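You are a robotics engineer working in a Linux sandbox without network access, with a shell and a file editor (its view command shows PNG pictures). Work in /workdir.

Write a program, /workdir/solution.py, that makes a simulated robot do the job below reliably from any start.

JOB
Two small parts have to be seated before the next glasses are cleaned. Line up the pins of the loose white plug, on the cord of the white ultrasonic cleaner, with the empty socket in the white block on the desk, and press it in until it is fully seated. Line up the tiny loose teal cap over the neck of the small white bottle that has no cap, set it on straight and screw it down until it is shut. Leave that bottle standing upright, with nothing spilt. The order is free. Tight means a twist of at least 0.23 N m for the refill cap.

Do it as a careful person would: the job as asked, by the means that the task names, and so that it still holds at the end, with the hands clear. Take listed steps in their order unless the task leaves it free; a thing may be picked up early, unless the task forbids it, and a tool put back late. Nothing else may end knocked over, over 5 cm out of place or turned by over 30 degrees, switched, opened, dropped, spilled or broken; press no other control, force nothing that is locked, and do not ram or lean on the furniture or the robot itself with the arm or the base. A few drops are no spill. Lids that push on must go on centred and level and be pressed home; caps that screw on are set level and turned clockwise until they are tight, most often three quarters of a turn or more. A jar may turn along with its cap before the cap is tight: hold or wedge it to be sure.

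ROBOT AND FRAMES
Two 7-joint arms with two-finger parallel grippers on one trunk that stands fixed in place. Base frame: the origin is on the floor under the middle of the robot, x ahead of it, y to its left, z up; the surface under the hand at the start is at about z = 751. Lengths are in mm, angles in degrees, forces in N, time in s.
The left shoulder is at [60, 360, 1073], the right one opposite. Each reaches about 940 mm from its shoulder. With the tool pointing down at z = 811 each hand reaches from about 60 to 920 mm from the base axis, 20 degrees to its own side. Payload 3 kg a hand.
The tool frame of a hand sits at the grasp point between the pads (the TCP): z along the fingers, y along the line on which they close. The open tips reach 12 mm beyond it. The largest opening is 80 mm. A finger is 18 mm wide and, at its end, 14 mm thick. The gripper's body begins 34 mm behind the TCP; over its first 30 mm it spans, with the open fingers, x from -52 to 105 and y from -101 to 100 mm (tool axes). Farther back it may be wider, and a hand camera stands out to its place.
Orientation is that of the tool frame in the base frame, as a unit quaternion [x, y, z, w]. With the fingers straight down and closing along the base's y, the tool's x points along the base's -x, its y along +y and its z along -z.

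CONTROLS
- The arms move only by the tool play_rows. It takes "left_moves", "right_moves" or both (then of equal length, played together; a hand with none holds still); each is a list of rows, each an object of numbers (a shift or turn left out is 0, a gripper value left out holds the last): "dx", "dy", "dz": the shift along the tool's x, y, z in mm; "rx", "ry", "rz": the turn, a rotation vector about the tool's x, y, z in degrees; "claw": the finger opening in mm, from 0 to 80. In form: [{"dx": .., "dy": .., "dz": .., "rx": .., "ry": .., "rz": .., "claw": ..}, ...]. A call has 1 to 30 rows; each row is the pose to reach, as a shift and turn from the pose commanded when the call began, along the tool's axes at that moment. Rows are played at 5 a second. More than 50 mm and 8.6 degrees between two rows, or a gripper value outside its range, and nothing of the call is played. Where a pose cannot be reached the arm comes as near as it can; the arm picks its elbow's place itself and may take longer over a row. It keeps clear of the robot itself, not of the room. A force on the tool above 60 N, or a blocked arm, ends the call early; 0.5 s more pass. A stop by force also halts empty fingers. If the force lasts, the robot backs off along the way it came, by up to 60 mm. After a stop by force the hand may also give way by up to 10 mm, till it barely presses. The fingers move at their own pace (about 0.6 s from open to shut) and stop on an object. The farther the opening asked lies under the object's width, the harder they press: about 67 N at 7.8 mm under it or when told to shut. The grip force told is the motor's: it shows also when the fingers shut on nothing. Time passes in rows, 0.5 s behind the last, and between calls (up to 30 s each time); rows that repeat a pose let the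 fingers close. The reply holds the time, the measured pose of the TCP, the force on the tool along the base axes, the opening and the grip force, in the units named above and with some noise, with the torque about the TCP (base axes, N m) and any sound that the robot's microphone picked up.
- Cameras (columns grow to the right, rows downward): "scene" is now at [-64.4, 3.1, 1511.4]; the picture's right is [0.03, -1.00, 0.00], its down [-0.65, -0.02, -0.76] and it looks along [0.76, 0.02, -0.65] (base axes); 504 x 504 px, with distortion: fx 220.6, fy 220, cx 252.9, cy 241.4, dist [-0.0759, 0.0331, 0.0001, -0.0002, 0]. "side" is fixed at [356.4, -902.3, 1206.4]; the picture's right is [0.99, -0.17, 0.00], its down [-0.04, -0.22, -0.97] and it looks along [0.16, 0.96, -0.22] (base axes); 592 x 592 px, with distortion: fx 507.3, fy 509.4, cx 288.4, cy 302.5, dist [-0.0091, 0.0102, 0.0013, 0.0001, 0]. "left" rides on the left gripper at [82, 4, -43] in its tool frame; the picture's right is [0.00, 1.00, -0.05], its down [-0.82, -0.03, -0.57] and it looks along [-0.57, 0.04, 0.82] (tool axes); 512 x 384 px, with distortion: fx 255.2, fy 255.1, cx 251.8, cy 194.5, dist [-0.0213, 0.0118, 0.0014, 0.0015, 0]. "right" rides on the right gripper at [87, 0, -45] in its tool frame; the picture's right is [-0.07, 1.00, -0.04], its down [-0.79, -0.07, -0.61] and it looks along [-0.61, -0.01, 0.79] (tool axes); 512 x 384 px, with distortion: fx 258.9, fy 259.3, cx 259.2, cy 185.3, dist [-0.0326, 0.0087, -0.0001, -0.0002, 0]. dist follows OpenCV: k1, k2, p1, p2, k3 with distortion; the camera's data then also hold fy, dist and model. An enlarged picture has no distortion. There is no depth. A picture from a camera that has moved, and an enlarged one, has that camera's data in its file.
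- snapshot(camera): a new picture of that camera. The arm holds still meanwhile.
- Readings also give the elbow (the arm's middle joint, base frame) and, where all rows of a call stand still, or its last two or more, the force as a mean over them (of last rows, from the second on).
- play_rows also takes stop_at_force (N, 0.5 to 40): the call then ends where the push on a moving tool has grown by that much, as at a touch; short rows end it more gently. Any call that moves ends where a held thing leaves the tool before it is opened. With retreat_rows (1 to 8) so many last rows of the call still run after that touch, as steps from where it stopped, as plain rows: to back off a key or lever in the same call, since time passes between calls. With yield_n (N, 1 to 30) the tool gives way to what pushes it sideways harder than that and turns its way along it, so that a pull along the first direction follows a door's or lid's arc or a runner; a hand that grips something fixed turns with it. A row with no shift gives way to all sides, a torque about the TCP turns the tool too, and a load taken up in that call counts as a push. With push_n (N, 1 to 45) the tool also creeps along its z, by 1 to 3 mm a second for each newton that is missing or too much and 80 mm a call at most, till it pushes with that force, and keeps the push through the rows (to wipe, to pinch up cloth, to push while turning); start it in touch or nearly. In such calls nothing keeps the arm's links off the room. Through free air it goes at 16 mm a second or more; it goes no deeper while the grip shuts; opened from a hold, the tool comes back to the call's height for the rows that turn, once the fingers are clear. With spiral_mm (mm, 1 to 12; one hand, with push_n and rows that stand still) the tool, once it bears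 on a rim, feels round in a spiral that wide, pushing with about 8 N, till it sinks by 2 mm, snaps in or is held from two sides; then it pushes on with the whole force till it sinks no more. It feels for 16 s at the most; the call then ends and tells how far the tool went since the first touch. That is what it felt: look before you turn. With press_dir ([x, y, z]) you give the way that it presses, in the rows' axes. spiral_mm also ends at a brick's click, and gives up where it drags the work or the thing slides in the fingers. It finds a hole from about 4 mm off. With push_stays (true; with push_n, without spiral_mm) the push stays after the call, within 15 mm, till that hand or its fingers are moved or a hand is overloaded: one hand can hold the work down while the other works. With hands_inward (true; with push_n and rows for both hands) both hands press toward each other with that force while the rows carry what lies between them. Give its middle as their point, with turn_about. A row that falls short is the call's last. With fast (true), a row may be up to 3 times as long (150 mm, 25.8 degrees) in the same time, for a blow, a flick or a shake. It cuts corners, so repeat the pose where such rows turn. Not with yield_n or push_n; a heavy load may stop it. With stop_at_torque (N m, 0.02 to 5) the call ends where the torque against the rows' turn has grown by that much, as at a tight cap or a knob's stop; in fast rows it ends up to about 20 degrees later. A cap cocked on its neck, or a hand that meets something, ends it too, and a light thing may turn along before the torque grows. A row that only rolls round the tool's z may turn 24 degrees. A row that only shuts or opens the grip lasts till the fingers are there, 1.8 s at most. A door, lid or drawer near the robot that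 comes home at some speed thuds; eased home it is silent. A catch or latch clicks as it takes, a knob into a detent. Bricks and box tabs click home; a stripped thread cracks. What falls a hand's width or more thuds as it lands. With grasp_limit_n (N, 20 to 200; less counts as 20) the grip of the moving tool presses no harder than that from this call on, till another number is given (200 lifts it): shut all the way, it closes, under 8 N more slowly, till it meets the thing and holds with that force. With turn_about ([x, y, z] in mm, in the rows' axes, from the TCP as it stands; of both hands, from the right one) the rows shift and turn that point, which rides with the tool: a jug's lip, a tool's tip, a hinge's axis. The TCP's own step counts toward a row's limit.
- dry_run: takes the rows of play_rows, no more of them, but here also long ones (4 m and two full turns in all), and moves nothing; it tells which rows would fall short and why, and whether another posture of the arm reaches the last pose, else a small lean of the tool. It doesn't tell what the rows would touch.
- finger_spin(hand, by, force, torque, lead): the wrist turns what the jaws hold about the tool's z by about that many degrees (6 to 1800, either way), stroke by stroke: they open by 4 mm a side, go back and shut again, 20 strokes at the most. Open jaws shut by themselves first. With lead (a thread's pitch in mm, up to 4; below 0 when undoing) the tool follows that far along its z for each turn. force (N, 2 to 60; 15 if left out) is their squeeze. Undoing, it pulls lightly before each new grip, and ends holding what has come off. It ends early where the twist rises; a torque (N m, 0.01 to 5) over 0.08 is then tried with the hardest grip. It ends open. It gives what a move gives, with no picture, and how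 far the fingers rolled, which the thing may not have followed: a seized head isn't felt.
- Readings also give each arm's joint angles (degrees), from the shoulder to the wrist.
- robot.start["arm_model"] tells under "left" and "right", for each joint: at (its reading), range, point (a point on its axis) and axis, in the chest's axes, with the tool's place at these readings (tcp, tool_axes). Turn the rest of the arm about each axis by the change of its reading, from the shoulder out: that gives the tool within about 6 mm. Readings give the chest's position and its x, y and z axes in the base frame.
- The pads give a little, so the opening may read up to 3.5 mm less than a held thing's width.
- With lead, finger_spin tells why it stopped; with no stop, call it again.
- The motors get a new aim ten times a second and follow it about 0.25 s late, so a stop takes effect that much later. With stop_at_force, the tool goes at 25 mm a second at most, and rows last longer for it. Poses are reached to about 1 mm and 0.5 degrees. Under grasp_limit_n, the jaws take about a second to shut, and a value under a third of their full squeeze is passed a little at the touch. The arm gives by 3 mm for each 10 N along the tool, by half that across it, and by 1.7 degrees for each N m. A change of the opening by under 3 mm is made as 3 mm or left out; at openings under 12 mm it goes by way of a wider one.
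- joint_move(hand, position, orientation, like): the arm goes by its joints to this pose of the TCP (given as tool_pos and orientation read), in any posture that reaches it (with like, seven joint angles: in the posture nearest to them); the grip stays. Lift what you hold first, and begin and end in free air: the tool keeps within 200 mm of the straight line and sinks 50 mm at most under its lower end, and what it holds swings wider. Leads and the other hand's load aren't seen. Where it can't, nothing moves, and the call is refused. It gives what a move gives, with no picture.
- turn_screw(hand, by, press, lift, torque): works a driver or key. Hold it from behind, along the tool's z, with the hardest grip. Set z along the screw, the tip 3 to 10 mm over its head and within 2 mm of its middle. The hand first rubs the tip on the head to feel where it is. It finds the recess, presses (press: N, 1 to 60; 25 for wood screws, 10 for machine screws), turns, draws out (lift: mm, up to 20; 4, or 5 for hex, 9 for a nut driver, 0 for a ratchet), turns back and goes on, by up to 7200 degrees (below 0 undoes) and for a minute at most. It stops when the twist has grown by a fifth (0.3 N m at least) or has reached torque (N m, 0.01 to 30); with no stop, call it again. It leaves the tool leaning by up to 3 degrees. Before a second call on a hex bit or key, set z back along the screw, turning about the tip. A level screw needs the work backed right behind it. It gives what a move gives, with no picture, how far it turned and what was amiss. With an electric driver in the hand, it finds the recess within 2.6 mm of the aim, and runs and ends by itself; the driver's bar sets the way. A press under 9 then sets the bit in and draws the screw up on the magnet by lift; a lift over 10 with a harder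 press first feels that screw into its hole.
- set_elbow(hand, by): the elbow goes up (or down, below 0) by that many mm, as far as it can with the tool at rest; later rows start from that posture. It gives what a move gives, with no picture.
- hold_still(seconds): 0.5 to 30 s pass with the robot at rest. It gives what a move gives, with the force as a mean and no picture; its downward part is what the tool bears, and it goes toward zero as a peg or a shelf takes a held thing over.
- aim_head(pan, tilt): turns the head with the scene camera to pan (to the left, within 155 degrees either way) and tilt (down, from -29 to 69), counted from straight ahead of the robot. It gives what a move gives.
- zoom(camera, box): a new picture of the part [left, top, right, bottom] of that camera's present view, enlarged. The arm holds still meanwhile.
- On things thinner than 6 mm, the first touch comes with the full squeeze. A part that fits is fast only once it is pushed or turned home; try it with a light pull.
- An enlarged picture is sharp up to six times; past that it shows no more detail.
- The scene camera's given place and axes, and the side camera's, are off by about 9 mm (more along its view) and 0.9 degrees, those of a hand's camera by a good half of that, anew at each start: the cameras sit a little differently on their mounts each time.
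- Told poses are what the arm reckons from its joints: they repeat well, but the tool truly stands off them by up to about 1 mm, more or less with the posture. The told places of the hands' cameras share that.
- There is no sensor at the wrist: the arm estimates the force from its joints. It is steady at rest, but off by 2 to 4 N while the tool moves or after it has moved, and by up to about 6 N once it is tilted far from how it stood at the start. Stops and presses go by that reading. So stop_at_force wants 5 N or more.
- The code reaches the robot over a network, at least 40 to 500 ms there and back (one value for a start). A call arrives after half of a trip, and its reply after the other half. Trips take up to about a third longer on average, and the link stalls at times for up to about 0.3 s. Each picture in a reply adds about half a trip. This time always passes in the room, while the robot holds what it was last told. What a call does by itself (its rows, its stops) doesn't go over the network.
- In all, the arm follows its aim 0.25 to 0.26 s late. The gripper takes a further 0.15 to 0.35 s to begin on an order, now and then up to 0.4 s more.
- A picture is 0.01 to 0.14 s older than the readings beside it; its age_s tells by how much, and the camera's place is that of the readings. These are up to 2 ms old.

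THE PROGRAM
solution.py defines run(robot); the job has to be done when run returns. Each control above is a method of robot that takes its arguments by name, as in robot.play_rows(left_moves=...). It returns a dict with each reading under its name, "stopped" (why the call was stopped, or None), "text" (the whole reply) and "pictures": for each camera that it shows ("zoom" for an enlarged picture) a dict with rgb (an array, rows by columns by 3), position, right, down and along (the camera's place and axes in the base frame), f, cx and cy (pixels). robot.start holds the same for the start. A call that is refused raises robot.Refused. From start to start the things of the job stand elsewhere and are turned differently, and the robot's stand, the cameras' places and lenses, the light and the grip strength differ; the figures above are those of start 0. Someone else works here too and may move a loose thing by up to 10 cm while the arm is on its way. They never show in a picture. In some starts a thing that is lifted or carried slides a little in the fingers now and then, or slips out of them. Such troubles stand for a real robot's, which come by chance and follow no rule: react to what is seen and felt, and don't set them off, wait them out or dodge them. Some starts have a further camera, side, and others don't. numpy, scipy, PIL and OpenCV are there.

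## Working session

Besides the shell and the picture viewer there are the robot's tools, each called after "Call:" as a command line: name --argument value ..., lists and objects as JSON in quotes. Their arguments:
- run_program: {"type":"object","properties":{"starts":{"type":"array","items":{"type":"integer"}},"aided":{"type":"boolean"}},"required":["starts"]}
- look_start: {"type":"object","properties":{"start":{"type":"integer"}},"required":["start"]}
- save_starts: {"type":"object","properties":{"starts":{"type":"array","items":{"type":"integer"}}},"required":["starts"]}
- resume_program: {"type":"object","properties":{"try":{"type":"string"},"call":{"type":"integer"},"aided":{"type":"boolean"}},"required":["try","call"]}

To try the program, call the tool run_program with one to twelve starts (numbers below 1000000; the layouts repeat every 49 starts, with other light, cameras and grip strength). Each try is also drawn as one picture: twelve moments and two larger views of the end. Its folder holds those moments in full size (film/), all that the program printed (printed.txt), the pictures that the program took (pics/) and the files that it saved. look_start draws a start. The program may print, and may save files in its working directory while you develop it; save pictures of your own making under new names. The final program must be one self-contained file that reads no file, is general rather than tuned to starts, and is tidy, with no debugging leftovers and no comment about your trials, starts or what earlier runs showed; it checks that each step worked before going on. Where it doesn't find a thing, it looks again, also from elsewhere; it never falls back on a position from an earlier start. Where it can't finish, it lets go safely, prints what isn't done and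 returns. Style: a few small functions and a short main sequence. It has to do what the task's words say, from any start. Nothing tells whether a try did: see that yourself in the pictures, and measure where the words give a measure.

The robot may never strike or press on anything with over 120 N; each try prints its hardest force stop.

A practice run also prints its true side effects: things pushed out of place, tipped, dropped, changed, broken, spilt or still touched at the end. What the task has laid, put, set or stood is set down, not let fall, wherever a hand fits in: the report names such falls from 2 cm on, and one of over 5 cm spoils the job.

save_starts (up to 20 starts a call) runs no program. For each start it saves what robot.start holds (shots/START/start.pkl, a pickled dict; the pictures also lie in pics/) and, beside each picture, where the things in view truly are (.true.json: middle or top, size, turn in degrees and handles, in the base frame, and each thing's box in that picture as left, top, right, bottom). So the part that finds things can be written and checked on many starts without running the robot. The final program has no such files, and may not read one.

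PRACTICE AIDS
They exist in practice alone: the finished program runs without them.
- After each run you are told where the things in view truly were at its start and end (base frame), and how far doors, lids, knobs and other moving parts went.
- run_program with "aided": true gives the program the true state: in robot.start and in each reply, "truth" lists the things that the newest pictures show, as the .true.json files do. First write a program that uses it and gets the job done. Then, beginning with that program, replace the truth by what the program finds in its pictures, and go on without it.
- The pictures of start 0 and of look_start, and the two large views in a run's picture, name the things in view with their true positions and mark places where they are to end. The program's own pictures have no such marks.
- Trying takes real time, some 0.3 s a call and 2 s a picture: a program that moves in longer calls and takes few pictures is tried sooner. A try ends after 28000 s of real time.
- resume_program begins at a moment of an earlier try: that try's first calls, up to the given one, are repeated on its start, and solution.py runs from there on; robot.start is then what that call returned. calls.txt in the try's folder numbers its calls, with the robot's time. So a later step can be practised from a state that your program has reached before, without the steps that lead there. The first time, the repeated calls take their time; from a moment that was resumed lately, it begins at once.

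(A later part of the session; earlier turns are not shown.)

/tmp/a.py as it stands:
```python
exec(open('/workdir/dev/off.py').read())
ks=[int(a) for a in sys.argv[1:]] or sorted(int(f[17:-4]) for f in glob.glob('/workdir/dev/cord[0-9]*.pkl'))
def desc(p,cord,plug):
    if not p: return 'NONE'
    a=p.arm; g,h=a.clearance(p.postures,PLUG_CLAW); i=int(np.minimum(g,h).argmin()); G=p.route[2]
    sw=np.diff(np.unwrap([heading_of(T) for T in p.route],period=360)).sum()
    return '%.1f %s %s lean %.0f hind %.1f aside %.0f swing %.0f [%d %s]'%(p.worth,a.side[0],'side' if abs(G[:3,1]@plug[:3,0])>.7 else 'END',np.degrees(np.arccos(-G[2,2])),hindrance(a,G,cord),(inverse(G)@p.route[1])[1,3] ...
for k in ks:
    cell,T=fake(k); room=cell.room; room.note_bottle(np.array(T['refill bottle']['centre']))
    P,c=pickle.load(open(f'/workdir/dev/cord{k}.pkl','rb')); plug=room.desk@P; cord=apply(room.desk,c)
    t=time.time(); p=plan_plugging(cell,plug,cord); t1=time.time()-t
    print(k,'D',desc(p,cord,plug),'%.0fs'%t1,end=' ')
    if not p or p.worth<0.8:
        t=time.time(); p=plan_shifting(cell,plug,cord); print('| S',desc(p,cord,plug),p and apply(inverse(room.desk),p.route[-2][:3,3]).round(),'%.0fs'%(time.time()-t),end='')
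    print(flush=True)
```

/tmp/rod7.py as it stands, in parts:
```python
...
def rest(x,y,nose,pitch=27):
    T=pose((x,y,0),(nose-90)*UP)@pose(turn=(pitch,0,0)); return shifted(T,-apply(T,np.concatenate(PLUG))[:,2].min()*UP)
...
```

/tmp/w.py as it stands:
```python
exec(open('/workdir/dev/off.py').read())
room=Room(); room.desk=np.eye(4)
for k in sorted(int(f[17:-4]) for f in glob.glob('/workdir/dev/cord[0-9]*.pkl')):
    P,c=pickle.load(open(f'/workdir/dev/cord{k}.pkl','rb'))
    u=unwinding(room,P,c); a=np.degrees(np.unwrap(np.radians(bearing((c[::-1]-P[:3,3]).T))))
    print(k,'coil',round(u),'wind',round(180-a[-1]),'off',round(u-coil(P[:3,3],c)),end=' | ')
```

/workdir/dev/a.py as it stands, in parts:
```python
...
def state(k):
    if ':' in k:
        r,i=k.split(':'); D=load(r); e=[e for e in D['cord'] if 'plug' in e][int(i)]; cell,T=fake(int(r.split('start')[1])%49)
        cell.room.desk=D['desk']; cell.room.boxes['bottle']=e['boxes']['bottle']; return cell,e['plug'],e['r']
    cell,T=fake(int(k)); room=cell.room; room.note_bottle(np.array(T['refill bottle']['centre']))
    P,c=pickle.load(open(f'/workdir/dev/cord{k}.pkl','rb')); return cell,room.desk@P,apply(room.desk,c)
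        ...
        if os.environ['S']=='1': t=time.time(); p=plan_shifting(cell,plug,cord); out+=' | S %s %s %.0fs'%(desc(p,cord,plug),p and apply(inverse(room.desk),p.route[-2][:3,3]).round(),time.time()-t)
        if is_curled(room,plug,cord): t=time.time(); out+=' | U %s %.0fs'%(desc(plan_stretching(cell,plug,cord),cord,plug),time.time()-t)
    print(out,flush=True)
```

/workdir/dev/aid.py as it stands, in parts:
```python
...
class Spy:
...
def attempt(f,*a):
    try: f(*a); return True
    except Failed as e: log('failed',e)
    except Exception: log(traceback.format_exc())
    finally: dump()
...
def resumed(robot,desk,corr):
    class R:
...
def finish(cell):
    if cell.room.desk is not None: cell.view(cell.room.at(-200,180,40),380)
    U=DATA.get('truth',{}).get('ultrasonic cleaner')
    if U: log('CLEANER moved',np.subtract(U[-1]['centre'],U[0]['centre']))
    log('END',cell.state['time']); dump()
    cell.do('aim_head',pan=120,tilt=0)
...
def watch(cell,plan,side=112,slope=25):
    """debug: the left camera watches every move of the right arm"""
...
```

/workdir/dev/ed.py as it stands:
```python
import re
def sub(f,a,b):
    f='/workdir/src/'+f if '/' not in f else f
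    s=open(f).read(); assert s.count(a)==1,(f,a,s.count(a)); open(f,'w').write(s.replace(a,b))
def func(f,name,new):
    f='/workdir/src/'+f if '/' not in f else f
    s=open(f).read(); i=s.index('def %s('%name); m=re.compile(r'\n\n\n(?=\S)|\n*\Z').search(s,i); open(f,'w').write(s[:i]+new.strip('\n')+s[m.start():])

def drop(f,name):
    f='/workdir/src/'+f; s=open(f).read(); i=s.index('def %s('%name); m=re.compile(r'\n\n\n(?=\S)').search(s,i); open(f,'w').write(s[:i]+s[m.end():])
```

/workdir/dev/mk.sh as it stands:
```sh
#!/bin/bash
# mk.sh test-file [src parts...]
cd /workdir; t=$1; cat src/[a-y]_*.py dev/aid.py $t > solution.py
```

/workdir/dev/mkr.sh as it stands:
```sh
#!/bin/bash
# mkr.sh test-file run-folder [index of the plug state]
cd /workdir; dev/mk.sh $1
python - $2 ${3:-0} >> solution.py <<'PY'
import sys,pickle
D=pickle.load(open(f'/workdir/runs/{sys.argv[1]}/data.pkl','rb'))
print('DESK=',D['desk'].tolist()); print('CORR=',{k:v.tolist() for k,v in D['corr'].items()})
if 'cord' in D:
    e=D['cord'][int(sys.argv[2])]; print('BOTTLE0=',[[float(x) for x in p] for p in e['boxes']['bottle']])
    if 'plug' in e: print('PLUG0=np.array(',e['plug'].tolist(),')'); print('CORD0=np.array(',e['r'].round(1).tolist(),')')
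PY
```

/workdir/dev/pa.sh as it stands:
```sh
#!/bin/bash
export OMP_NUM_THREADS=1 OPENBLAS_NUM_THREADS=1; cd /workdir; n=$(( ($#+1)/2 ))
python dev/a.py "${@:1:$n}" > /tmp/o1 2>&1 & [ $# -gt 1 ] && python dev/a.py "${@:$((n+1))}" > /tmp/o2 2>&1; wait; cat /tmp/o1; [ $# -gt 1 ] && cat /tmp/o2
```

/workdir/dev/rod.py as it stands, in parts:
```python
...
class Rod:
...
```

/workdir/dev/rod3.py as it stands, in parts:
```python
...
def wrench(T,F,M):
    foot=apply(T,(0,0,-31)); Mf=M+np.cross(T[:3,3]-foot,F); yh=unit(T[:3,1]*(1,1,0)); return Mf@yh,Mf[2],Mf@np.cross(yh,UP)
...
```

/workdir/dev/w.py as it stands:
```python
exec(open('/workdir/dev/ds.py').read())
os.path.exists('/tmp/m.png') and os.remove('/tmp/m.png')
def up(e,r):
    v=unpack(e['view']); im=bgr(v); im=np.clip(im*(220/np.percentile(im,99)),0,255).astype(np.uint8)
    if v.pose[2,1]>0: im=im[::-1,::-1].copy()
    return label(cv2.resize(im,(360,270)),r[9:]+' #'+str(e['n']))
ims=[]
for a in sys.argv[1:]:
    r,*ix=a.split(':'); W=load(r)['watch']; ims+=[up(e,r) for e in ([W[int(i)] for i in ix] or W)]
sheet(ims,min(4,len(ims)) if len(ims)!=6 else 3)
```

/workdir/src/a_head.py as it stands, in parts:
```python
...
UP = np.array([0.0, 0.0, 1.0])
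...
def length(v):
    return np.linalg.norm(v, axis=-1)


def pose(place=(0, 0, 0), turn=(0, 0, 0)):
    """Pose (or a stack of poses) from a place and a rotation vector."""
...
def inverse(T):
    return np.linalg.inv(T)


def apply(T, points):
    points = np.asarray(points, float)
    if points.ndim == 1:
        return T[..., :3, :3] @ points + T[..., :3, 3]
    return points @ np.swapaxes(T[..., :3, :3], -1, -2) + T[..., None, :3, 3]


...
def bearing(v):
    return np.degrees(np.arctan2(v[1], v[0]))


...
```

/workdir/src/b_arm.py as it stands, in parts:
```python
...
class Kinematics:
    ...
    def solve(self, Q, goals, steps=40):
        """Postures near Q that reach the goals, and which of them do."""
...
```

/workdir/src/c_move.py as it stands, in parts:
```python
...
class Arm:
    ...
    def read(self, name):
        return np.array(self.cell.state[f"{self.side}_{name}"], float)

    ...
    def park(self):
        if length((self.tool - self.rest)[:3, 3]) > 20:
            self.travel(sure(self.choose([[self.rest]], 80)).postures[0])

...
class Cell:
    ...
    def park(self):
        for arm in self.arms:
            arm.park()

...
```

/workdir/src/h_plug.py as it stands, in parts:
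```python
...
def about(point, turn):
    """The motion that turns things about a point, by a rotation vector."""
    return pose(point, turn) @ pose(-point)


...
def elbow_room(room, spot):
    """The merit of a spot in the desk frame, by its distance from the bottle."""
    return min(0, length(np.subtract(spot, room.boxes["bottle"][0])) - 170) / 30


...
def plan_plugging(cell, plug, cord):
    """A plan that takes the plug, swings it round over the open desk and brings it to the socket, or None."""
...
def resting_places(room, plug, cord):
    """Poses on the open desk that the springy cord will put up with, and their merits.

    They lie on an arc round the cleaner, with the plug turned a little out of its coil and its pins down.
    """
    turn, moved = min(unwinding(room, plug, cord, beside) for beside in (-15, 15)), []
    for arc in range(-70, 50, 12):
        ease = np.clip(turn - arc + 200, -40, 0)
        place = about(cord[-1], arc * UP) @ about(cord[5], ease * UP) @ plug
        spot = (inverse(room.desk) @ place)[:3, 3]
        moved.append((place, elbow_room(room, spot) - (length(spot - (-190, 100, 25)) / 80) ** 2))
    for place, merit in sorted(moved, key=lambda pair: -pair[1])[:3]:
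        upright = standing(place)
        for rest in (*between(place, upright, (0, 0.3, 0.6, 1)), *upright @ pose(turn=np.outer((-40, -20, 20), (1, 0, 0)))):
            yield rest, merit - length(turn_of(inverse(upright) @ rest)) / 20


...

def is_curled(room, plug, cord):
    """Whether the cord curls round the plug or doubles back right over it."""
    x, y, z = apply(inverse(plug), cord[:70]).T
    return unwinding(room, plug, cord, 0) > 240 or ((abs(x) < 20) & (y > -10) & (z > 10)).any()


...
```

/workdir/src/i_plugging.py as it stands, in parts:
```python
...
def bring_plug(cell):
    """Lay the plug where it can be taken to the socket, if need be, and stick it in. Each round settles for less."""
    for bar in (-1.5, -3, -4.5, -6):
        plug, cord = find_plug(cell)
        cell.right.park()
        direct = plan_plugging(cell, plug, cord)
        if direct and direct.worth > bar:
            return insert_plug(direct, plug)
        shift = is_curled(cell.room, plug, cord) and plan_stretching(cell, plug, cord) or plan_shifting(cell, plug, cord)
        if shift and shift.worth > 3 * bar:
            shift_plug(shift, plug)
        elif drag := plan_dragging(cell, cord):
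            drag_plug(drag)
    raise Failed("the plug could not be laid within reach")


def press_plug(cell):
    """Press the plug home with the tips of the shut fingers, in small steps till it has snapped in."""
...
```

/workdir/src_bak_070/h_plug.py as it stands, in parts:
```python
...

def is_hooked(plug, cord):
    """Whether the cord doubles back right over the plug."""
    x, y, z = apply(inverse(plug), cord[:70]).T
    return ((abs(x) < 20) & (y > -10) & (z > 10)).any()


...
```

```bash
cd /workdir && grep -m1 plan_plugging runs/075_start356/log.txt runs/075_start371/log.txt | cut -c1-80; cat > dev/t14.py <<'E'
def run(robot):
    cell=resumed(robot,DESK,CORR); cell.room.boxes['bottle']=BOTTLE0
    def go():
        p=plan_plugging(cell,PLUG0,CORD0)
        with watch(cell,p): attempt(insert_plug,p,PLUG0)
        press_plug(cell); cell.park()
    attempt(go); finish(cell)
E
dev/mkr.sh dev/t14.py 075_start356 0
```

```text
runs/075_start356/log.txt:#91 plan_plugging Plan(-5.12 right [ -6.  40.  29. 107
runs/075_start371/log.txt:#98 plan_plugging Plan(-3.76 right [ 15.  52.  18.  81
```

Call:
resume_program --try "075_start356" --call 91 --aided true

```text
start 356: the program ran to its end; ended at 299 s after 95 calls; force stops 0; side effects: none; picture: runs/076_start356/film.png
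truly, at the start (base frame, mm): ultrasonic cleaner plug middle [746.0, -56.0, 762.0], turned -43.0 degrees; socket middle [909.0, -231.0, 821.0], turned -93.0 degrees; refill bottle middle [535.0, 182.0, 793.0], turned -49.0 degrees; cleaner lid middle [743.0, 173.0, 834.0], turned to -0.0 degrees (shut 0.0, open 98.0); cleaner start button middle [679.0, 116.0, 825.0], slid to -0.0 (shut 0.0, open 2.0); refill cap middle [680.0, 480.0, 842.0], turned -110.0 degrees; refill cap middle [527.0, -88.0, 748.0], turned -54.0 degrees; ultrasonic cleaner middle [732.0, 174.0, 784.0], turned -93.0 degrees; empty refill bottle middle [680.0, 480.0, 795.0], turned -110.0 degrees; lens brush middle [749.0, 375.0, 749.0], turned -54.0 degrees; keyboard middle [934.0, 75.0, 1031.0], turned -96.0 degrees; ultrasonic cleaner cord middle [748.0, -60.0, 771.0]; measuring jug middle [547.0, 569.0, 814.0], turned -93.0 degrees
truly, at the end (base frame, mm): ultrasonic cleaner plug middle [896.0, -230.0, 821.0], turned -93.0 degrees; socket middle [909.0, -231.0, 821.0], turned -93.0 degrees; refill bottle middle [535.0, 182.0, 793.0], turned -49.0 degrees; measuring jug middle [547.0, 569.0, 814.0], turned -93.0 degrees
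truly, parts that move: cleaner lid turns from 0 (shut) to 98 (open) degrees: -0 at the start, -0 to -0 on the way, -0 at the end; cleaner start button slides from 0 (shut) to 2 (open) mm: -0 at the start, -0 to -0 on the way, -0 at the end; reading glasses left temple turns from 84 (shut) to 0 (open) degrees: 0 at the start, 0 to 0 on the way, 0 at the end; desk lamp switch slides from 0 (shut) to 2 (open) mm: -0 at the start, -0 to -0 on the way, -0 at the end; reading glasses right temple turns from 88 (shut) to 0 (open) degrees: 0 at the start, 0 to 0 on the way, 0 at the end; top pedestal drawer slides from 0 (shut) to 455 (open) mm: 0 at the start, 0 to 0 on the way, 0 at the end; computer power button slides from 0 (shut) to 2 (open) mm: -0 at the start, -0 to -0 on the way, -0 at the end
```

```bash
cd /workdir && dev/mkr.sh dev/t14.py 075_start371 0
```

```text
(no output)
```

Call:
resume_program --try "075_start371" --call 98 --aided true

```text
start 371: the program ran to its end; ended at 259 s after 98 calls; force stops 0; side effects: none; picture: runs/077_start371/film.png
truly, at the start (base frame, mm): ultrasonic cleaner plug middle [786.0, 76.0, 760.0], turned -25.0 degrees; socket middle [921.0, -96.0, 819.0], turned -87.0 degrees; refill bottle middle [417.0, -42.0, 791.0], turned 52.0 degrees; cleaner start button middle [659.0, 227.0, 823.0], slid to -0.0 (shut 0.0, open 2.0); cleaner lid middle [717.0, 290.0, 832.0], turned to -0.0 degrees (shut 0.0, open 98.0); keyboard middle [912.0, 216.0, 1028.0], turned -92.0 degrees; ultrasonic cleaner middle [706.0, 289.0, 781.0], turned -87.0 degrees; refill cap middle [631.0, 584.0, 840.0], turned -100.0 degrees; lens brush middle [752.0, 433.0, 747.0], turned -17.0 degrees; reading glasses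 middle [855.0, 197.0, 763.0], turned -79.0 degrees; ultrasonic cleaner cord middle [768.0, 60.0, 764.0]; refill cap middle [530.0, 12.0, 746.0], turned -91.0 degrees
truly, at the end (base frame, mm): ultrasonic cleaner plug middle [908.0, -97.0, 819.0], turned -87.0 degrees; socket middle [921.0, -96.0, 819.0], turned -87.0 degrees; refill bottle middle [417.0, -42.0, 791.0], turned 52.0 degrees; refill cap middle [631.0, 584.0, 840.0], turned -100.0 degrees; measuring jug middle [483.0, 665.0, 811.0], turned -87.0 degrees
truly, parts that move: cleaner start button slides from 0 (shut) to 2 (open) mm: -0 at the start, -0 to -0 on the way, -0 at the end; cleaner lid turns from 0 (shut) to 98 (open) degrees: -0 at the start, -0 to -0 on the way, -0 at the end; reading glasses left temple turns from 84 (shut) to 0 (open) degrees: 0 at the start, 0 to 0 on the way, 0 at the end; desk lamp switch slides from 0 (shut) to 2 (open) mm: -0 at the start, -0 to -0 on the way, -0 at the end; reading glasses right temple turns from 88 (shut) to 0 (open) degrees: 0 at the start, 0 to 0 on the way, 0 at the end; computer power button slides from 0 (shut) to 2 (open) mm: -0 at the start, -0 to -0 on the way, -0 at the end; top pedestal drawer slides from 0 (shut) to 455 (open) mm: 0 at the start, 0 to 0 on the way, 0 at the end
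```

```bash
cd /workdir && python dev/s3.py 076 077 2>/dev/null; python dev/w.py 076_start356 077_start371
```

```text
076_start356: pl(-1.33r){sideH l1 r-0 h0.8 a0 w-38} c0.91 c0.87 h0.99 touch11.8 in7.9 insert touch12.6 *snap* press
  cleaner [-14. -66.   0.]
077_start371: pl(-1.67r){sideH l16 r-6 h0.1 a0 w-40} c0.97 c0.96 h0.96 touch12.2 in6.4 insert touch12.7 *snap* press
  cleaner [-10. -83.   0.]
```

View /tmp/m.png

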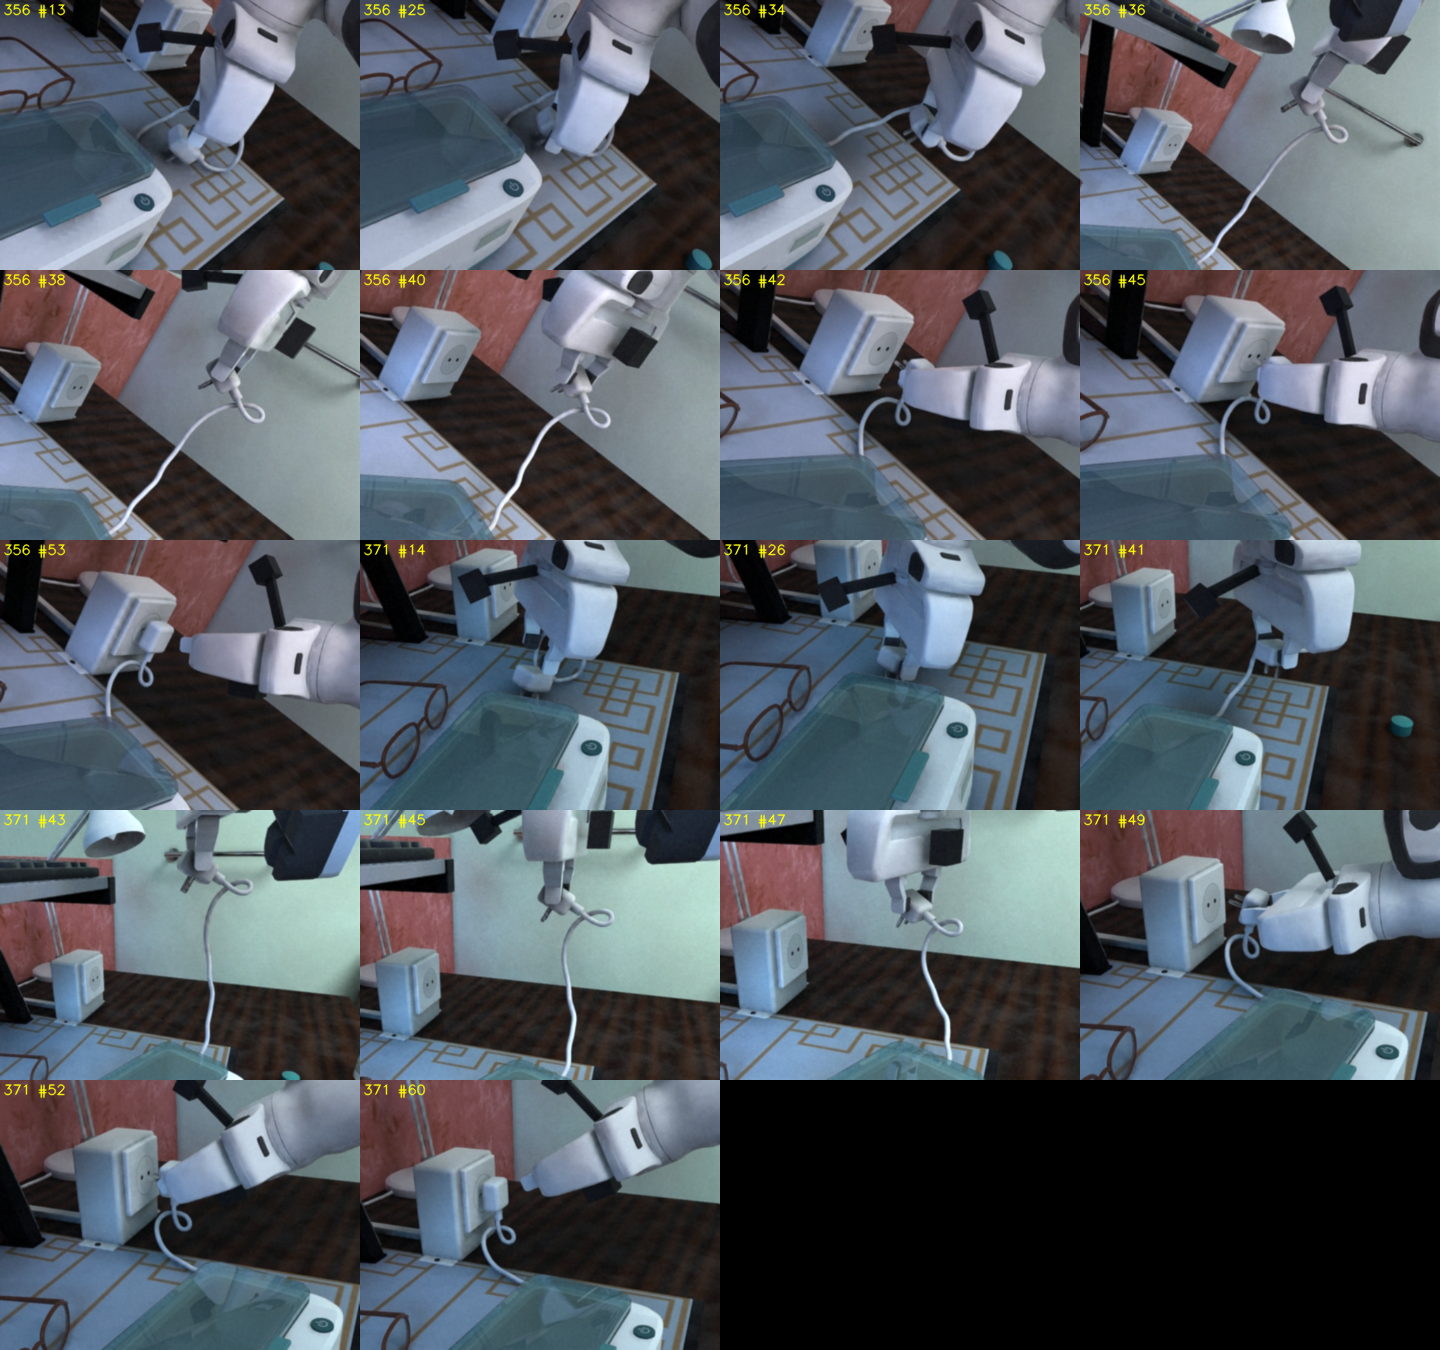

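```bash
cd /workdir && rm -r src && cp -r src_bak_075 src; export OMP_NUM_THREADS=1; FIT=1 python dev/rod3.py 075_start356 071_start337 > /tmp/o1 2>&1 & FIT=1 python dev/rod3.py 075_start371 071_start312; wait; cat /tmp/o1
```

```text
075_start371 12 peak 17 put [-0.02  0.01] [-2.6  2.8 -3.6] seen [-0.07 -0.06] [-12.8   3.5   3.2] err 21
075_start371 16 peak 20 put [-0.01  0.09] [1.6 5.4 1.1] seen [-0.06  0.01] [-13.7   8.    1.4] err 19
075_start371 20 peak 23 put [-0.    0.15] [5.8 7.9 5.8] seen [-0.03  0.04] [-8.3  6.9  1.9] err 17
075_start371 25 peak 28 put [0.   0.22] [ 9.4 10.1 11.1] seen [-0.    0.06] [-4.8  4.1  2.6] err 14
075_start371 30 peak 33 put [0.01 0.27] [11.9 11.1 13.9] seen [0.02 0.08] [-2.7  1.9  2. ] err 12
075_start371 90 peak 39 put [0.03 0.36] [14.5 13.2 16.5] seen [0.06 0.1 ] [-0.7 -0.9  0.8] err 8
071_start312 12 peak 20 put [-0.04  0.26] [ 3.9 21.7  2. ] seen [-0.02  0.09] [-2.9  7.5 -8.9] err 10
071_start312 16 peak 24 put [-0.04  0.4 ] [ 9.9 30.1  2.7] seen [-0.02  0.18] [-0.1 13.8  2. ] err 8
071_start312 20 peak 28 put [-0.03  0.51] [15.2 34.   3.2] seen [-0.02  0.23] [ 3.2 16.7  3. ] err 8
071_start312 25 peak 32 put [-0.01  0.4 ] [13.8 23.   3.9] seen [0.01 0.14] [2.8 6.1 3.7] err 7
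071_start312 30 peak 37 put [0.02 0.27] [10.4 10.2  4.8] seen [0.03 0.04] [ 1.3 -5.4  4.6] err 6
071_start312 90 peak 44 put [0.06 0.17] [ 8.5 -4.2  6.1] seen [ 0.08 -0.04] [  1.9 -18.2   6.7] err 8
075_start356 12 peak 18 put [-0.05  0.14] [ 3.5 15.7  6.8] seen [-0.06  0.06] [-4.6 12.   5.7] err 10
075_start356 16 peak 22 put [-0.03  0.17] [ 5.7 14.8  8.9] seen [-0.05  0.11] [-3.7 14.4  5.3] err 8
075_start356 20 peak 25 put [-0.02  0.19] [ 7.1 12.  10.1] seen [-0.03  0.13] [-3.8 11.2  4.3] err 6
075_start356 25 peak 28 put [0.01 0.18] [ 7.9  6.  10.9] seen [-0.01  0.11] [-4.8  5.1  3. ] err 4
075_start356 30 peak 33 put [0.03 0.15] [ 7.6 -1.1 11.5] seen [0.02 0.08] [-5.9 -2.2  2.1] err 4
075_start356 90 peak 37 put [0.06 0.14] [ 7.6 -6.8 12.6] seen [0.05 0.04] [ -6.1 -10.5   1.6] err 4
071_start337 12 peak 20 put [-0.05  0.17] [ 4.  15.5  2. ] seen [-0.05  0.24] [12.4 16.6  4.8] err 12
071_start337 16 peak 25 put [-0.04  0.14] [ 3.6 10.9  4. ] seen [-0.04  0.21] [11.5 12.9  4.8] err 10
071_start337 20 peak 29 put [-0.03  0.09] [2.7 4.8 4.6] seen [-0.03  0.15] [9.3 7.5 5.4] err 9
071_start337 25 peak 33 put [-0.01  0.01] [ 0.4 -3.3  4.7] seen [-0.01  0.08] [5.4 0.8 6.1] err 8
071_start337 30 peak 38 put [ 0.01 -0.06] [ -2.9 -11.5   4.2] seen [0.01 0.01] [ 1.  -5.5  6.6] err 8
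071_start337 90 peak 51 put [ 0.09 -0.39] [-21.7 -45.6   0.3] seen [ 0.05 -0.31] [-23.4 -30.5   5.2] err 7
```

```bash
cd /workdir && cat > dev/rod9.py <<'E'
exec(open('/workdir/dev/rod3.py').read())
for k in ks:
    cell,plug,cord=state(k); I=inverse(cell.room.desk); P=I@plug; c=apply(I,cord); n0=bearing(P[:3,1]); rod=Rod(P,c); print(k,'nose %.0f'%n0,P[:2,3].round(),c[::15,:2].round().tolist())
    x=np.zeros(3*rod.N); xy=P[:2,3].copy()
    for a in range(20,141,20):
        def f(xy):
            global x,F,w
            T=rest(*xy,n0+a); x,F,M,E=rod.solve(x,T); w=wrench(T,F,M); return np.r_[F[:2]/.15,w[0]/2.5,w[1]/4]
        for it in range(5):
            r=f(xy); J=np.array([f(xy+d)-r for d in 2*np.eye(2)]).T/2; xy-=np.clip(np.linalg.lstsq(J,r,rcond=None)[0],-10,10)
        r=f(xy); R=pose(turn=a*UP)[:2,:2]
        print('  yaw %4d at'%a,xy.round(),'pivot',np.linalg.solve(np.eye(2)-R,xy-R@P[:2,3]).round(),'F',F.round(2),'roll %.1f yaw %.1f pitch %.1f'%w,'cost %.1f'%length(r))
E
export OMP_NUM_THREADS=1; python dev/rod9.py 075_start356:0 > /tmp/o1 2>&1 & python dev/rod9.py 075_start371:0; wait; cat /tmp/o1
```

```text
075_start371:0 nose 62 [-117.  174.] [[-129.0, 152.0], [-155.0, 118.0], [-160.0, 111.0], [-119.0, 113.0], [-102.0, 127.0], [-115.0, 160.0], [-133.0, 206.0], [-140.0, 253.0]]
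  yaw   20 at [-139.  174.] pivot [-131.  112.] F [ 0.02 -0.   -0.06] roll 0.2 yaw -1.2 pitch 4.6 cost 0.3
  yaw   40 at [-151.  165.] pivot [-123.  123.] F [ 0.02  0.03 -0.07] roll 0.6 yaw -2.1 pitch 4.4 cost 0.6
  yaw   60 at [-142.  155.] pivot [-114.  143.] F [ 0.    0.06 -0.08] roll 1.0 yaw -2.7 pitch 4.2 cost 0.9
  yaw   80 at [-92. 205.] pivot [-124.  205.] F [ 0.07 -0.13  0.01] roll -2.7 yaw -9.9 pitch 3.5 cost 2.9
  yaw  100 at [-42. 255.] pivot [-114.  246.] F [-0.03 -0.1  -0.04] roll -2.8 yaw -9.6 pitch 2.8 cost 2.7
  yaw  120 at [-40. 225.] pivot [-94. 222.] F [-0.05 -0.07 -0.06] roll -1.6 yaw -9.4 pitch 2.4 cost 2.5
  yaw  140 at [-29. 195.] pivot [-77. 201.] F [-0.09 -0.03 -0.08] roll 0.9 yaw -6.4 pitch 2.6 cost 1.8
075_start356:0 nose 49 [-163.  163.] [[-179.0, 144.0], [-208.0, 114.0], [-209.0, 108.0], [-168.0, 112.0], [-130.0, 131.0], [-118.0, 166.0], [-124.0, 210.0], [-136.0, 257.0]]
  yaw   20 at [-121.  156.] pivot [-123.  278.] F [-0.03  0.01 -0.1 ] roll 0.3 yaw -1.6 pitch 6.4 cost 0.5
  yaw   40 at [-126.  146.] pivot [-121.  206.] F [-0.03  0.04 -0.1 ] roll 0.6 yaw -2.6 pitch 5.2 cost 0.8
  yaw   60 at [-109.  139.] pivot [-115.  198.] F [-0.05  0.06 -0.11] roll 0.9 yaw -3.0 pitch 4.2 cost 1.0
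  yaw   80 at [-59. 189.] pivot [-127.  238.] F [-0.02 -0.09 -0.08] roll -1.0 yaw -7.0 pitch 7.5 cost 1.9
  yaw  100 at [ -9. 219.] pivot [-110.  256.] F [-0.11 -0.06 -0.1 ] roll -1.6 yaw -6.1 pitch 3.6 cost 1.9
  yaw  120 at [-14. 180.] pivot [-93. 214.] F [-0.13 -0.   -0.11] roll 1.5 yaw -3.8 pitch 2.1 cost 1.4
  yaw  140 at [ 14. 214.] pivot [-84. 221.] F [-0.15 -0.05 -0.11] roll 2.0 yaw -3.3 pitch 1.1 cost 1.6
```

```bash
cd /workdir && python - <<'E'
exec(open('dev/ed.py').read())
sub('h_plug.py','''        ease = np.clip(turn - arc + 200, -40, 0)
        place = about(cord[-1], arc * UP) @ about(cord[5], ease * UP) @ plug
        spot = (inverse(room.desk) @ place)[:3, 3]
        moved.append((place, elbow_room(room, spot) - (length(spot - (-190, 100, 25)) / 80) ** 2))
''','''        left, right = np.clip(turn - arc - 225, 0, 70), np.clip(turn - arc + 200, -40, 0)
        place = about(cord[-1], arc * UP) @ about(cord[72], left * UP) @ about(cord[5], right * UP) @ plug
        spot, wound = (inverse(room.desk) @ place)[:3, 3], max(0, turn - arc - left - 240)
        moved.append((place, elbow_room(room, spot) - (length(spot - (-190, 100, 25)) / 80) ** 2 - wound / 20))
''')
func('h_plug.py','is_curled','''def is_hooked(plug, cord):
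    """Whether the cord doubles back right over the plug."""
    x, y, z = apply(inverse(plug), cord[:70]).T
    return ((abs(x) < 20) & (y > -10) & (z > 10)).any()
''')
sub('i_plugging.py','is_curled(cell.room, plug, cord)','is_hooked(plug, cord)')
sub('dev/a.py','is_curled(room,plug,cord)','is_hooked(plug,cord)')
E
S=1 dev/pa.sh 075_start356:0 075_start371:0 071_start319:0 071_start337:0 071_start312:0 071_start307:1;  grep -A12 "in hand" runs/075_start366/long.txt | cut -c1-170 | grep -E "in hand|near|touch"; grep -E "in hand|near|touch|  in |press|after" runs/075_start365/log.txt | head -22 | cut -c1-200; grep -B8 -A2 REFUSED runs/075_start373/long.txt | cut -c1-220; grep -E "spot_plug|fit_plug" runs/075_start367/log.txt
```

```text
075_start356:0 roll 1 D -5.1 r {side^ l27 r5 h1.4 a8 w118} [4 shelf#26:20] 4s | S 0.5 r {side l17 r4 h0.7 a4 w35} [0 shelf end#11:21] [-204.  120.   37.] 2s
075_start371:0 roll -0 D -3.4 r {side^ l26 r-5 h0.0 a-0 w130} [0 shelf end#11:18] 1s | S 0.4 r {END l35 r-24 h0.0 a0 w60} [2 floor#10:21] [-173.  139.   34.] 1s
071_start319:0 roll 43 D -8.1 r {side l24 r-29 h0.2 a0 w269} [2 shelf end#28:8] 1s | S 0.7 r {END l25 r-36 h0.0 a0 w48} [5 floor#10:19] [-208.   56.   31.] 1s
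071_start337:0 roll 1 D NONE 1s | S -0.7 r {END l35 r-36 h0.0 a0 w72} [5 floor#10:19] [-143.   70.   31.] 1s | U 1.0 r {END l23 r-24 h0.0 a-0 w150} [6 shelf end#26:28] 10s
071_start312:0 roll -0 D NONE 0s | S 0.8 r {END l40 r-36 h0.0 a0 w-62} [5 floor#10:21] [-215.   92.   31.] 1s | U -0.4 r {END l30 r-24 h0.0 a-0 w106} [10 lamp#28:14] 6s
071_start307:1 roll 69 D NONE 0s | S -1.3 l {END l15 r-84 h0.0 a0 w45} [5 floor#20:23] [-221.   83.   45.] 1s | U 1.3 r {END l15 r-84 h0.0 a0 w121} [9 floor#22:28] 9s
  in hand 0.96 [0.76 0.   1.97] [-5.11 -1.31 -0.29]
  in hand 0.95 [0.72 1.55 2.42] [-5.09 -0.95 -0.55]
  in hand 0.94 [ 0.23 -0.67  1.91] [-5.12  2.99  2.85]
  in hand 0.95 [-0.09  1.19  1.74] [-1.66  4.02  1.96]
  near 921.6 [896.9, -52.3, 819.6] F [-4.3, 1.0, -1.8] gap 37.2 ([911.0, -52.0, 817.0], -85.0, 89) ([952.0, -49.0, 819.0], -85.0, 90)
  touch 18.2 924.4 [905.6, -51.6, 820.5] F [-6.6, 1.6, -2.4] gap 37.0 ([920.0, -51.0, 818.0], -85.0, 90)
  in hand 0.93 [0.33 0.73 2.13] [-3.04  0.07  5.12]
  near 207.9 [722.3, -184.1, 838.8] F [1.5, 0.8, 0.3] gap 37.8 ([736.0, -184.0, 834.0], -92.0, 93) ([775.0, -187.0, 834.0], -95.0, 90)
  touch 14.6 210.5 [734.7, -184.6, 838.7] F [3.4, 1.6, -0.7] gap 37.1 ([747.0, -185.0, 833.0], -93.0, 92)
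  in 14.6 212.1 [734.8, -184.4, 838.7] F [2.3, 2.8, -0.6] gap 36.8 ([747.0, -185.0, 833.0], -94.0, 92)
  press with right [ 668.8 -178.   835.3] z[ 0.99 -0.09 -0.09] h-5
  touch 13.6 230.3 [713.0, -182.4, 835.3] F [4.7, 3.4, -2.1] gap 0.0 ([754.0, -28.0, 776.0], -5.0, 33)
  press 12.3 231.2 [714.3, -182.8, 834.7] F [4.2, 2.3, -2.3] gap 0.0 ([754.0, -28.0, 776.0], -5.0, 33)
  press 10.3 232.1 [716.3, -182.3, 835.2] F [3.8, 2.1, -1.6] gap 0.0 ([754.0, -28.0, 776.0], -5.0, 33)
  press 9.5 232.9 [717.1, -182.5, 835.4] F [3.9, 2.6, -2.2] gap 0.0 ([754.0, -28.0, 776.0], -5.0, 33)
  press 8.5 233.8 [718.1, -182.4, 835.2] F [3.3, 2.1, -2.5] gap 0.0 ([754.0, -28.0, 776.0], -5.0, 33)
  press 7.0 234.6 [719.6, -183.1, 835.5] F [4.3, 3.0, -2.0] gap 0.0 ([754.0, -28.0, 776.0], -5.0, 33)
  press 5.7 235.5 [720.8, -183.3, 835.3] F [4.8, 3.0, -1.8] gap 0.0 ([754.0, -28.0, 776.0], -5.0, 33)
  press 4.4 236.4 [722.2, -183.0, 835.5] F [4.6, 2.5, -1.1] gap 0.0 ([754.0, -28.0, 776.0], -5.0, 33)
  press 3.4 237.2 [723.2, -183.1, 835.4] F [4.2, 2.4, -1.3] gap 0.0 ([754.0, -28.0, 776.0], -5.0, 33)
  press 1.7 238.1 [724.9, -183.2, 834.6] F [5.2, 2.9, -1.7] gap 0.0 ([754.0, -28.0, 776.0], -5.0, 33)
  press -0.1 239.0 [726.6, -184.1, 835.1] F [5.1, 2.6, -2.4] gap 0.0 ([754.0, -28.0, 776.0], -5.0, 33)
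  press -0.9 239.8 [727.4, -183.9, 834.9] F [3.7, 2.5, -1.8] gap 0.0 ([754.0, -28.0, 776.0], -5.0, 33)
  press -2.5 240.7 [729.0, -183.9, 835.3] F [4.9, 2.7, -1.4] gap 0.0 ([754.0, -28.0, 776.0], -5.0, 33)
  press -3.6 241.5 [730.1, -183.8, 835.2] F [4.9, 3.6, -2.0] gap 0.0 ([754.0, -28.0, 776.0], -5.0, 33)
  press -4.5 242.4 [731.0, -184.0, 835.0] F [4.6, 4.2, -2.3] gap 0.0 ([754.0, -28.0, 776.0], -5.0, 33)
  press -6.5 243.3 [733.0, -184.0, 834.8] F [5.2, 3.4, -1.6] gap 0.0 ([754.0, -28.0, 776.0], -5.0, 33)
  press -7.4 244.1 [733.9, -183.9, 834.7] F [5.1, 3.7, -1.9] gap 0.0 ([754.0, -28.0, 776.0], -5.0, 33)
   #232 play_ l 322.1 [441.2, 90.5, 806.9] F [-2.0, 2.1, -0.6] Tz 0.04 0.03 gap 69.9 0.2 [ 21.  57.  16.  81.  -5. 113.  10.]  ['hardest press of base, trunk or arm so far: 66 N']
   #233 play_ l 323.2 [440.5, 91.1, 806.4] F [-2.4, 3.1, -0.1] Tz 0.11 0.05 gap 69.9 0.0 [ 21.  57.  16.  81.  -5. 113.  11.]  ['hardest press of base, trunk or arm so far: 66 N']
   #234 play_ l 324.4 [440.5, 89.9, 806.5] F [-2.2, 2.7, 1.9] Tz 0.08 0.05 gap 69.9 0.0 [ 21.  57.  16.  81.  -5. 113.  11.]  ['hardest press of base, trunk or arm so far: 66 N']
   #235 play_ l 326.1 [440.6, 89.8, 806.6] F [-2.3, 2.6, 1.8] Tz 0.09 0.05 gap 41.9 45.5 [ 21.  57.  16.  81.  -5. 113.  11.]  ['hardest press of base, trunk or arm so far: 66 N']
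   #236 play_ r 327.9 [399.7, -479.9, 1199.9] F [-0.4, 0.2, 0.0] Tz 0.11 0.07 gap 40.0 0.0 [ -6. -37. -10. 134.  -6.  83. -13.]  ['hardest press of base, trunk or arm so far: 66 N']
   #237 joint r 329.6 [498.4, -417.2, 1208.6] F [-0.2, -1.6, -0.4] Tz 0.14 -0.02 gap 40.0 0.1 [-10. -28.   8. 131. -15.  67. -18.]  ['hardest press of base, trunk or arm so far: 66 N']
   #238 joint r 330.9 [549.0, -365.1, 1092.6] F [-0.6, -1.0, 0.2] Tz 0.09 0.17 gap 40.0 0.1 [ -3. -13.  12. 134. -36.  59. -20.]  ['hardest press of base, trunk or arm so far: 66 N']
   #239 joint r 332.9 [529.9, -261.4, 1007.2] F [0.3, -1.1, -1.9] Tz 0.03 0.0 gap 40.0 0.1 [ 14.  -5.  10. 139. -55.  58. -15.]  ['hardest press of base, trunk or arm so far: 66 N']
REFUSED 240 joint_move it found no way there; nothing moved [ 35.  -1.  10. 143. -74.  60. -11.] [ 480. -128.  977.] from [14.4, -5.2, 10.4, 139.3, -55.4, 57.9, -15.2]
   #241 play_ l 334.0 [440.6, 89.8, 806.6] F [-3.1, 3.6, 1.8] Tz 0.03 0.0 gap 69.9 0.1 [ 21.  57.  16.  81.  -5. 113.  11.]  ['hardest press of base, trunk or arm so far: 66 N']
   #242 play_ l 335.6 [480.8, 66.2, 823.6] F [-5.1, 3.0, 0.7] Tz -0.12 0.0 gap 69.9 0.0 [ 24.  65.  16.  63.  -6. 124.  10.]  ['hardest press of base, trunk or arm so far: 66 N']
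#72 spot_plug [671.07  29.55 784.05]  
#88 spot_plug [657.94  30.44 796.86]  
#88 fit_plug FAILED the plug was not found
#108 spot_plug [660.01  32.5  792.81]  
#125 spot_plug [656.46  32.55 791.73]  
#125 fit_plug [661.5  27.  784. ] z[ 0.05 -0.43  0.9 ] h3 share 0.92 n4 sc 70 
#179 spot_plug [690.25  24.95 782.71]  
#196 spot_plug [693.05  26.53 782.37]  
#196 fit_plug [683.2  25.6 782. ] z[0.18 0.54 0.82] h-10 share 0.89 n4 sc 59 
```

```bash
cd /workdir && for f in runs/0[4-7]*/long.txt; do m=$(grep -o "hardest press[^']*" $f | tail -1); [ -n "$m" ] && echo $f $m; done; grep -B14 -m1 -A3 "hardest press" runs/075_start373/long.txt | cut -c1-230
```

```text
runs/069_start282/long.txt hardest press of base, trunk or arm so far: 49 N
runs/075_start373/long.txt hardest press of base, trunk or arm so far: 66 N
   #115 play_ r 161.6 [712.1, -109.6, 793.3] F [0.5, 0.1, -0.3] Tz 0.05 0.17 gap 38.6 45.9 [ 25.  45.  -6.  97.  41.  32. -88.]  
   #116 play_ r 162.8 [713.2, -110.4, 812.8] F [-0.2, -0.6, -2.4] Tz 0.03 0.07 gap 38.6 45.9 [ 27.  43.  -8.  98.  41.  34. -88.]  
   #117 play_ r 164.1 [712.1, -109.7, 839.5] F [-0.2, -0.2, -0.4] Tz 0.05 0.09 gap 38.6 45.4 [ 39.  45. -22.  90.  21.  48. -66.]  
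   #118 play_ r 166.5 [712.8, -133.4, 839.8] F [-0.1, 0.9, -1.4] Tz 0.06 0.26 gap 38.6 46.1 [ 46.  47. -33.  92.  31.  50. -10.]  
   #119 play_ r 168.9 [713.1, -157.1, 840.0] F [1.1, 1.3, 0.1] Tz 0.04 0.06 gap 38.6 45.6 [ 53.  51. -44.  93.  42.  54.  46.]  
   #120 play_ r 171.3 [714.1, -181.0, 839.0] F [1.6, 1.6, -0.8] Tz 0.04 0.0 gap 37.3 39.1 [ 58.  56. -52.  94.  51.  57. 104.]  
   #121 play_ r 174.4 [822.0, -243.7, 838.6] F [-0.2, 0.1, -2.4] Tz 0.03 0.08 gap 37.3 39.3 [ 52.  71. -49.  80. 140.   6.  94.]  
   #122 zoom right
  in hand 0.98 [ 0.41  0.82 -0.36] [3.85 0.7  1.83]
   #123 play_ r 176.2 [845.6, -244.8, 838.7] F [-1.4, 0.0, -2.7] Tz 0.08 0.21 gap 37.3 38.7 [ 37.  65. -29.  72. 118.  -4. 101.]  
   #124 play_ r 177.4 [845.1, -244.8, 838.1] F [-1.3, -2.0, -1.9] Tz 0.05 0.56 gap 37.3 39.0 [ 36.  65. -27.  70. 120.  -5.  97.]  
  near 177.4 [845.1, -244.8, 838.1] F [-1.3, -2.0, -1.9] gap 37.3 ([860.0, -245.0, 834.0], -93.0, 88) ([901.0, -249.0, 836.0], -94.0, 90)
   #125 play_ r 179.7 [856.1, -246.1, 839.4] F [-2.5, -2.8, -1.1] Tz 0.03 0.16 gap 37.0 37.7 [ 28.  65. -17.  65. 114. -10.  95.] {'stop_at_force': 8} ["stopped in row 9 (right hand): the force on the tool changed by as much as wa
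  touch 16.1 179.7 [856.1, -246.1, 839.4] F [-2.5, -2.8, -1.1] gap 37.0 ([871.0, -247.0, 836.0], -94.0, 89)
   #126 play_ r 183.5 [868.1, -246.2, 838.9] F [-3.8, -8.5, -0.9] Tz -0.03 -0.13 gap 36.2 44.2 [ 13.  69.  10.  55.  99. -22.  88.] {'push_n': 15, 'spiral_mm': 5} ['the right tool went since the first touch: [12.0, -0.4, -0.7]', '
  spiral 4.1 183.5 [868.1, -246.2, 838.9] F [-3.8, -8.5, -0.9] gap 36.2 ([883.0, -247.0, 836.0], -95.0, 90)
   #127 play_ r 184.3 [867.8, -246.1, 838.8] F [4.4, -6.6, -1.9] Tz -0.06 -0.12 gap 36.2 44.1 [ 13.  69.  10.  55.  99. -22.  88.] {'stop_at_force': 15} ['the right forearm leant on something, up to 71 N', 'hardest press of base, 
  in 4.4 184.3 [867.8, -246.1, 838.8] F [4.4, -6.6, -1.9] gap 36.2 ([883.0, -247.0, 836.0], -95.0, 90)
```

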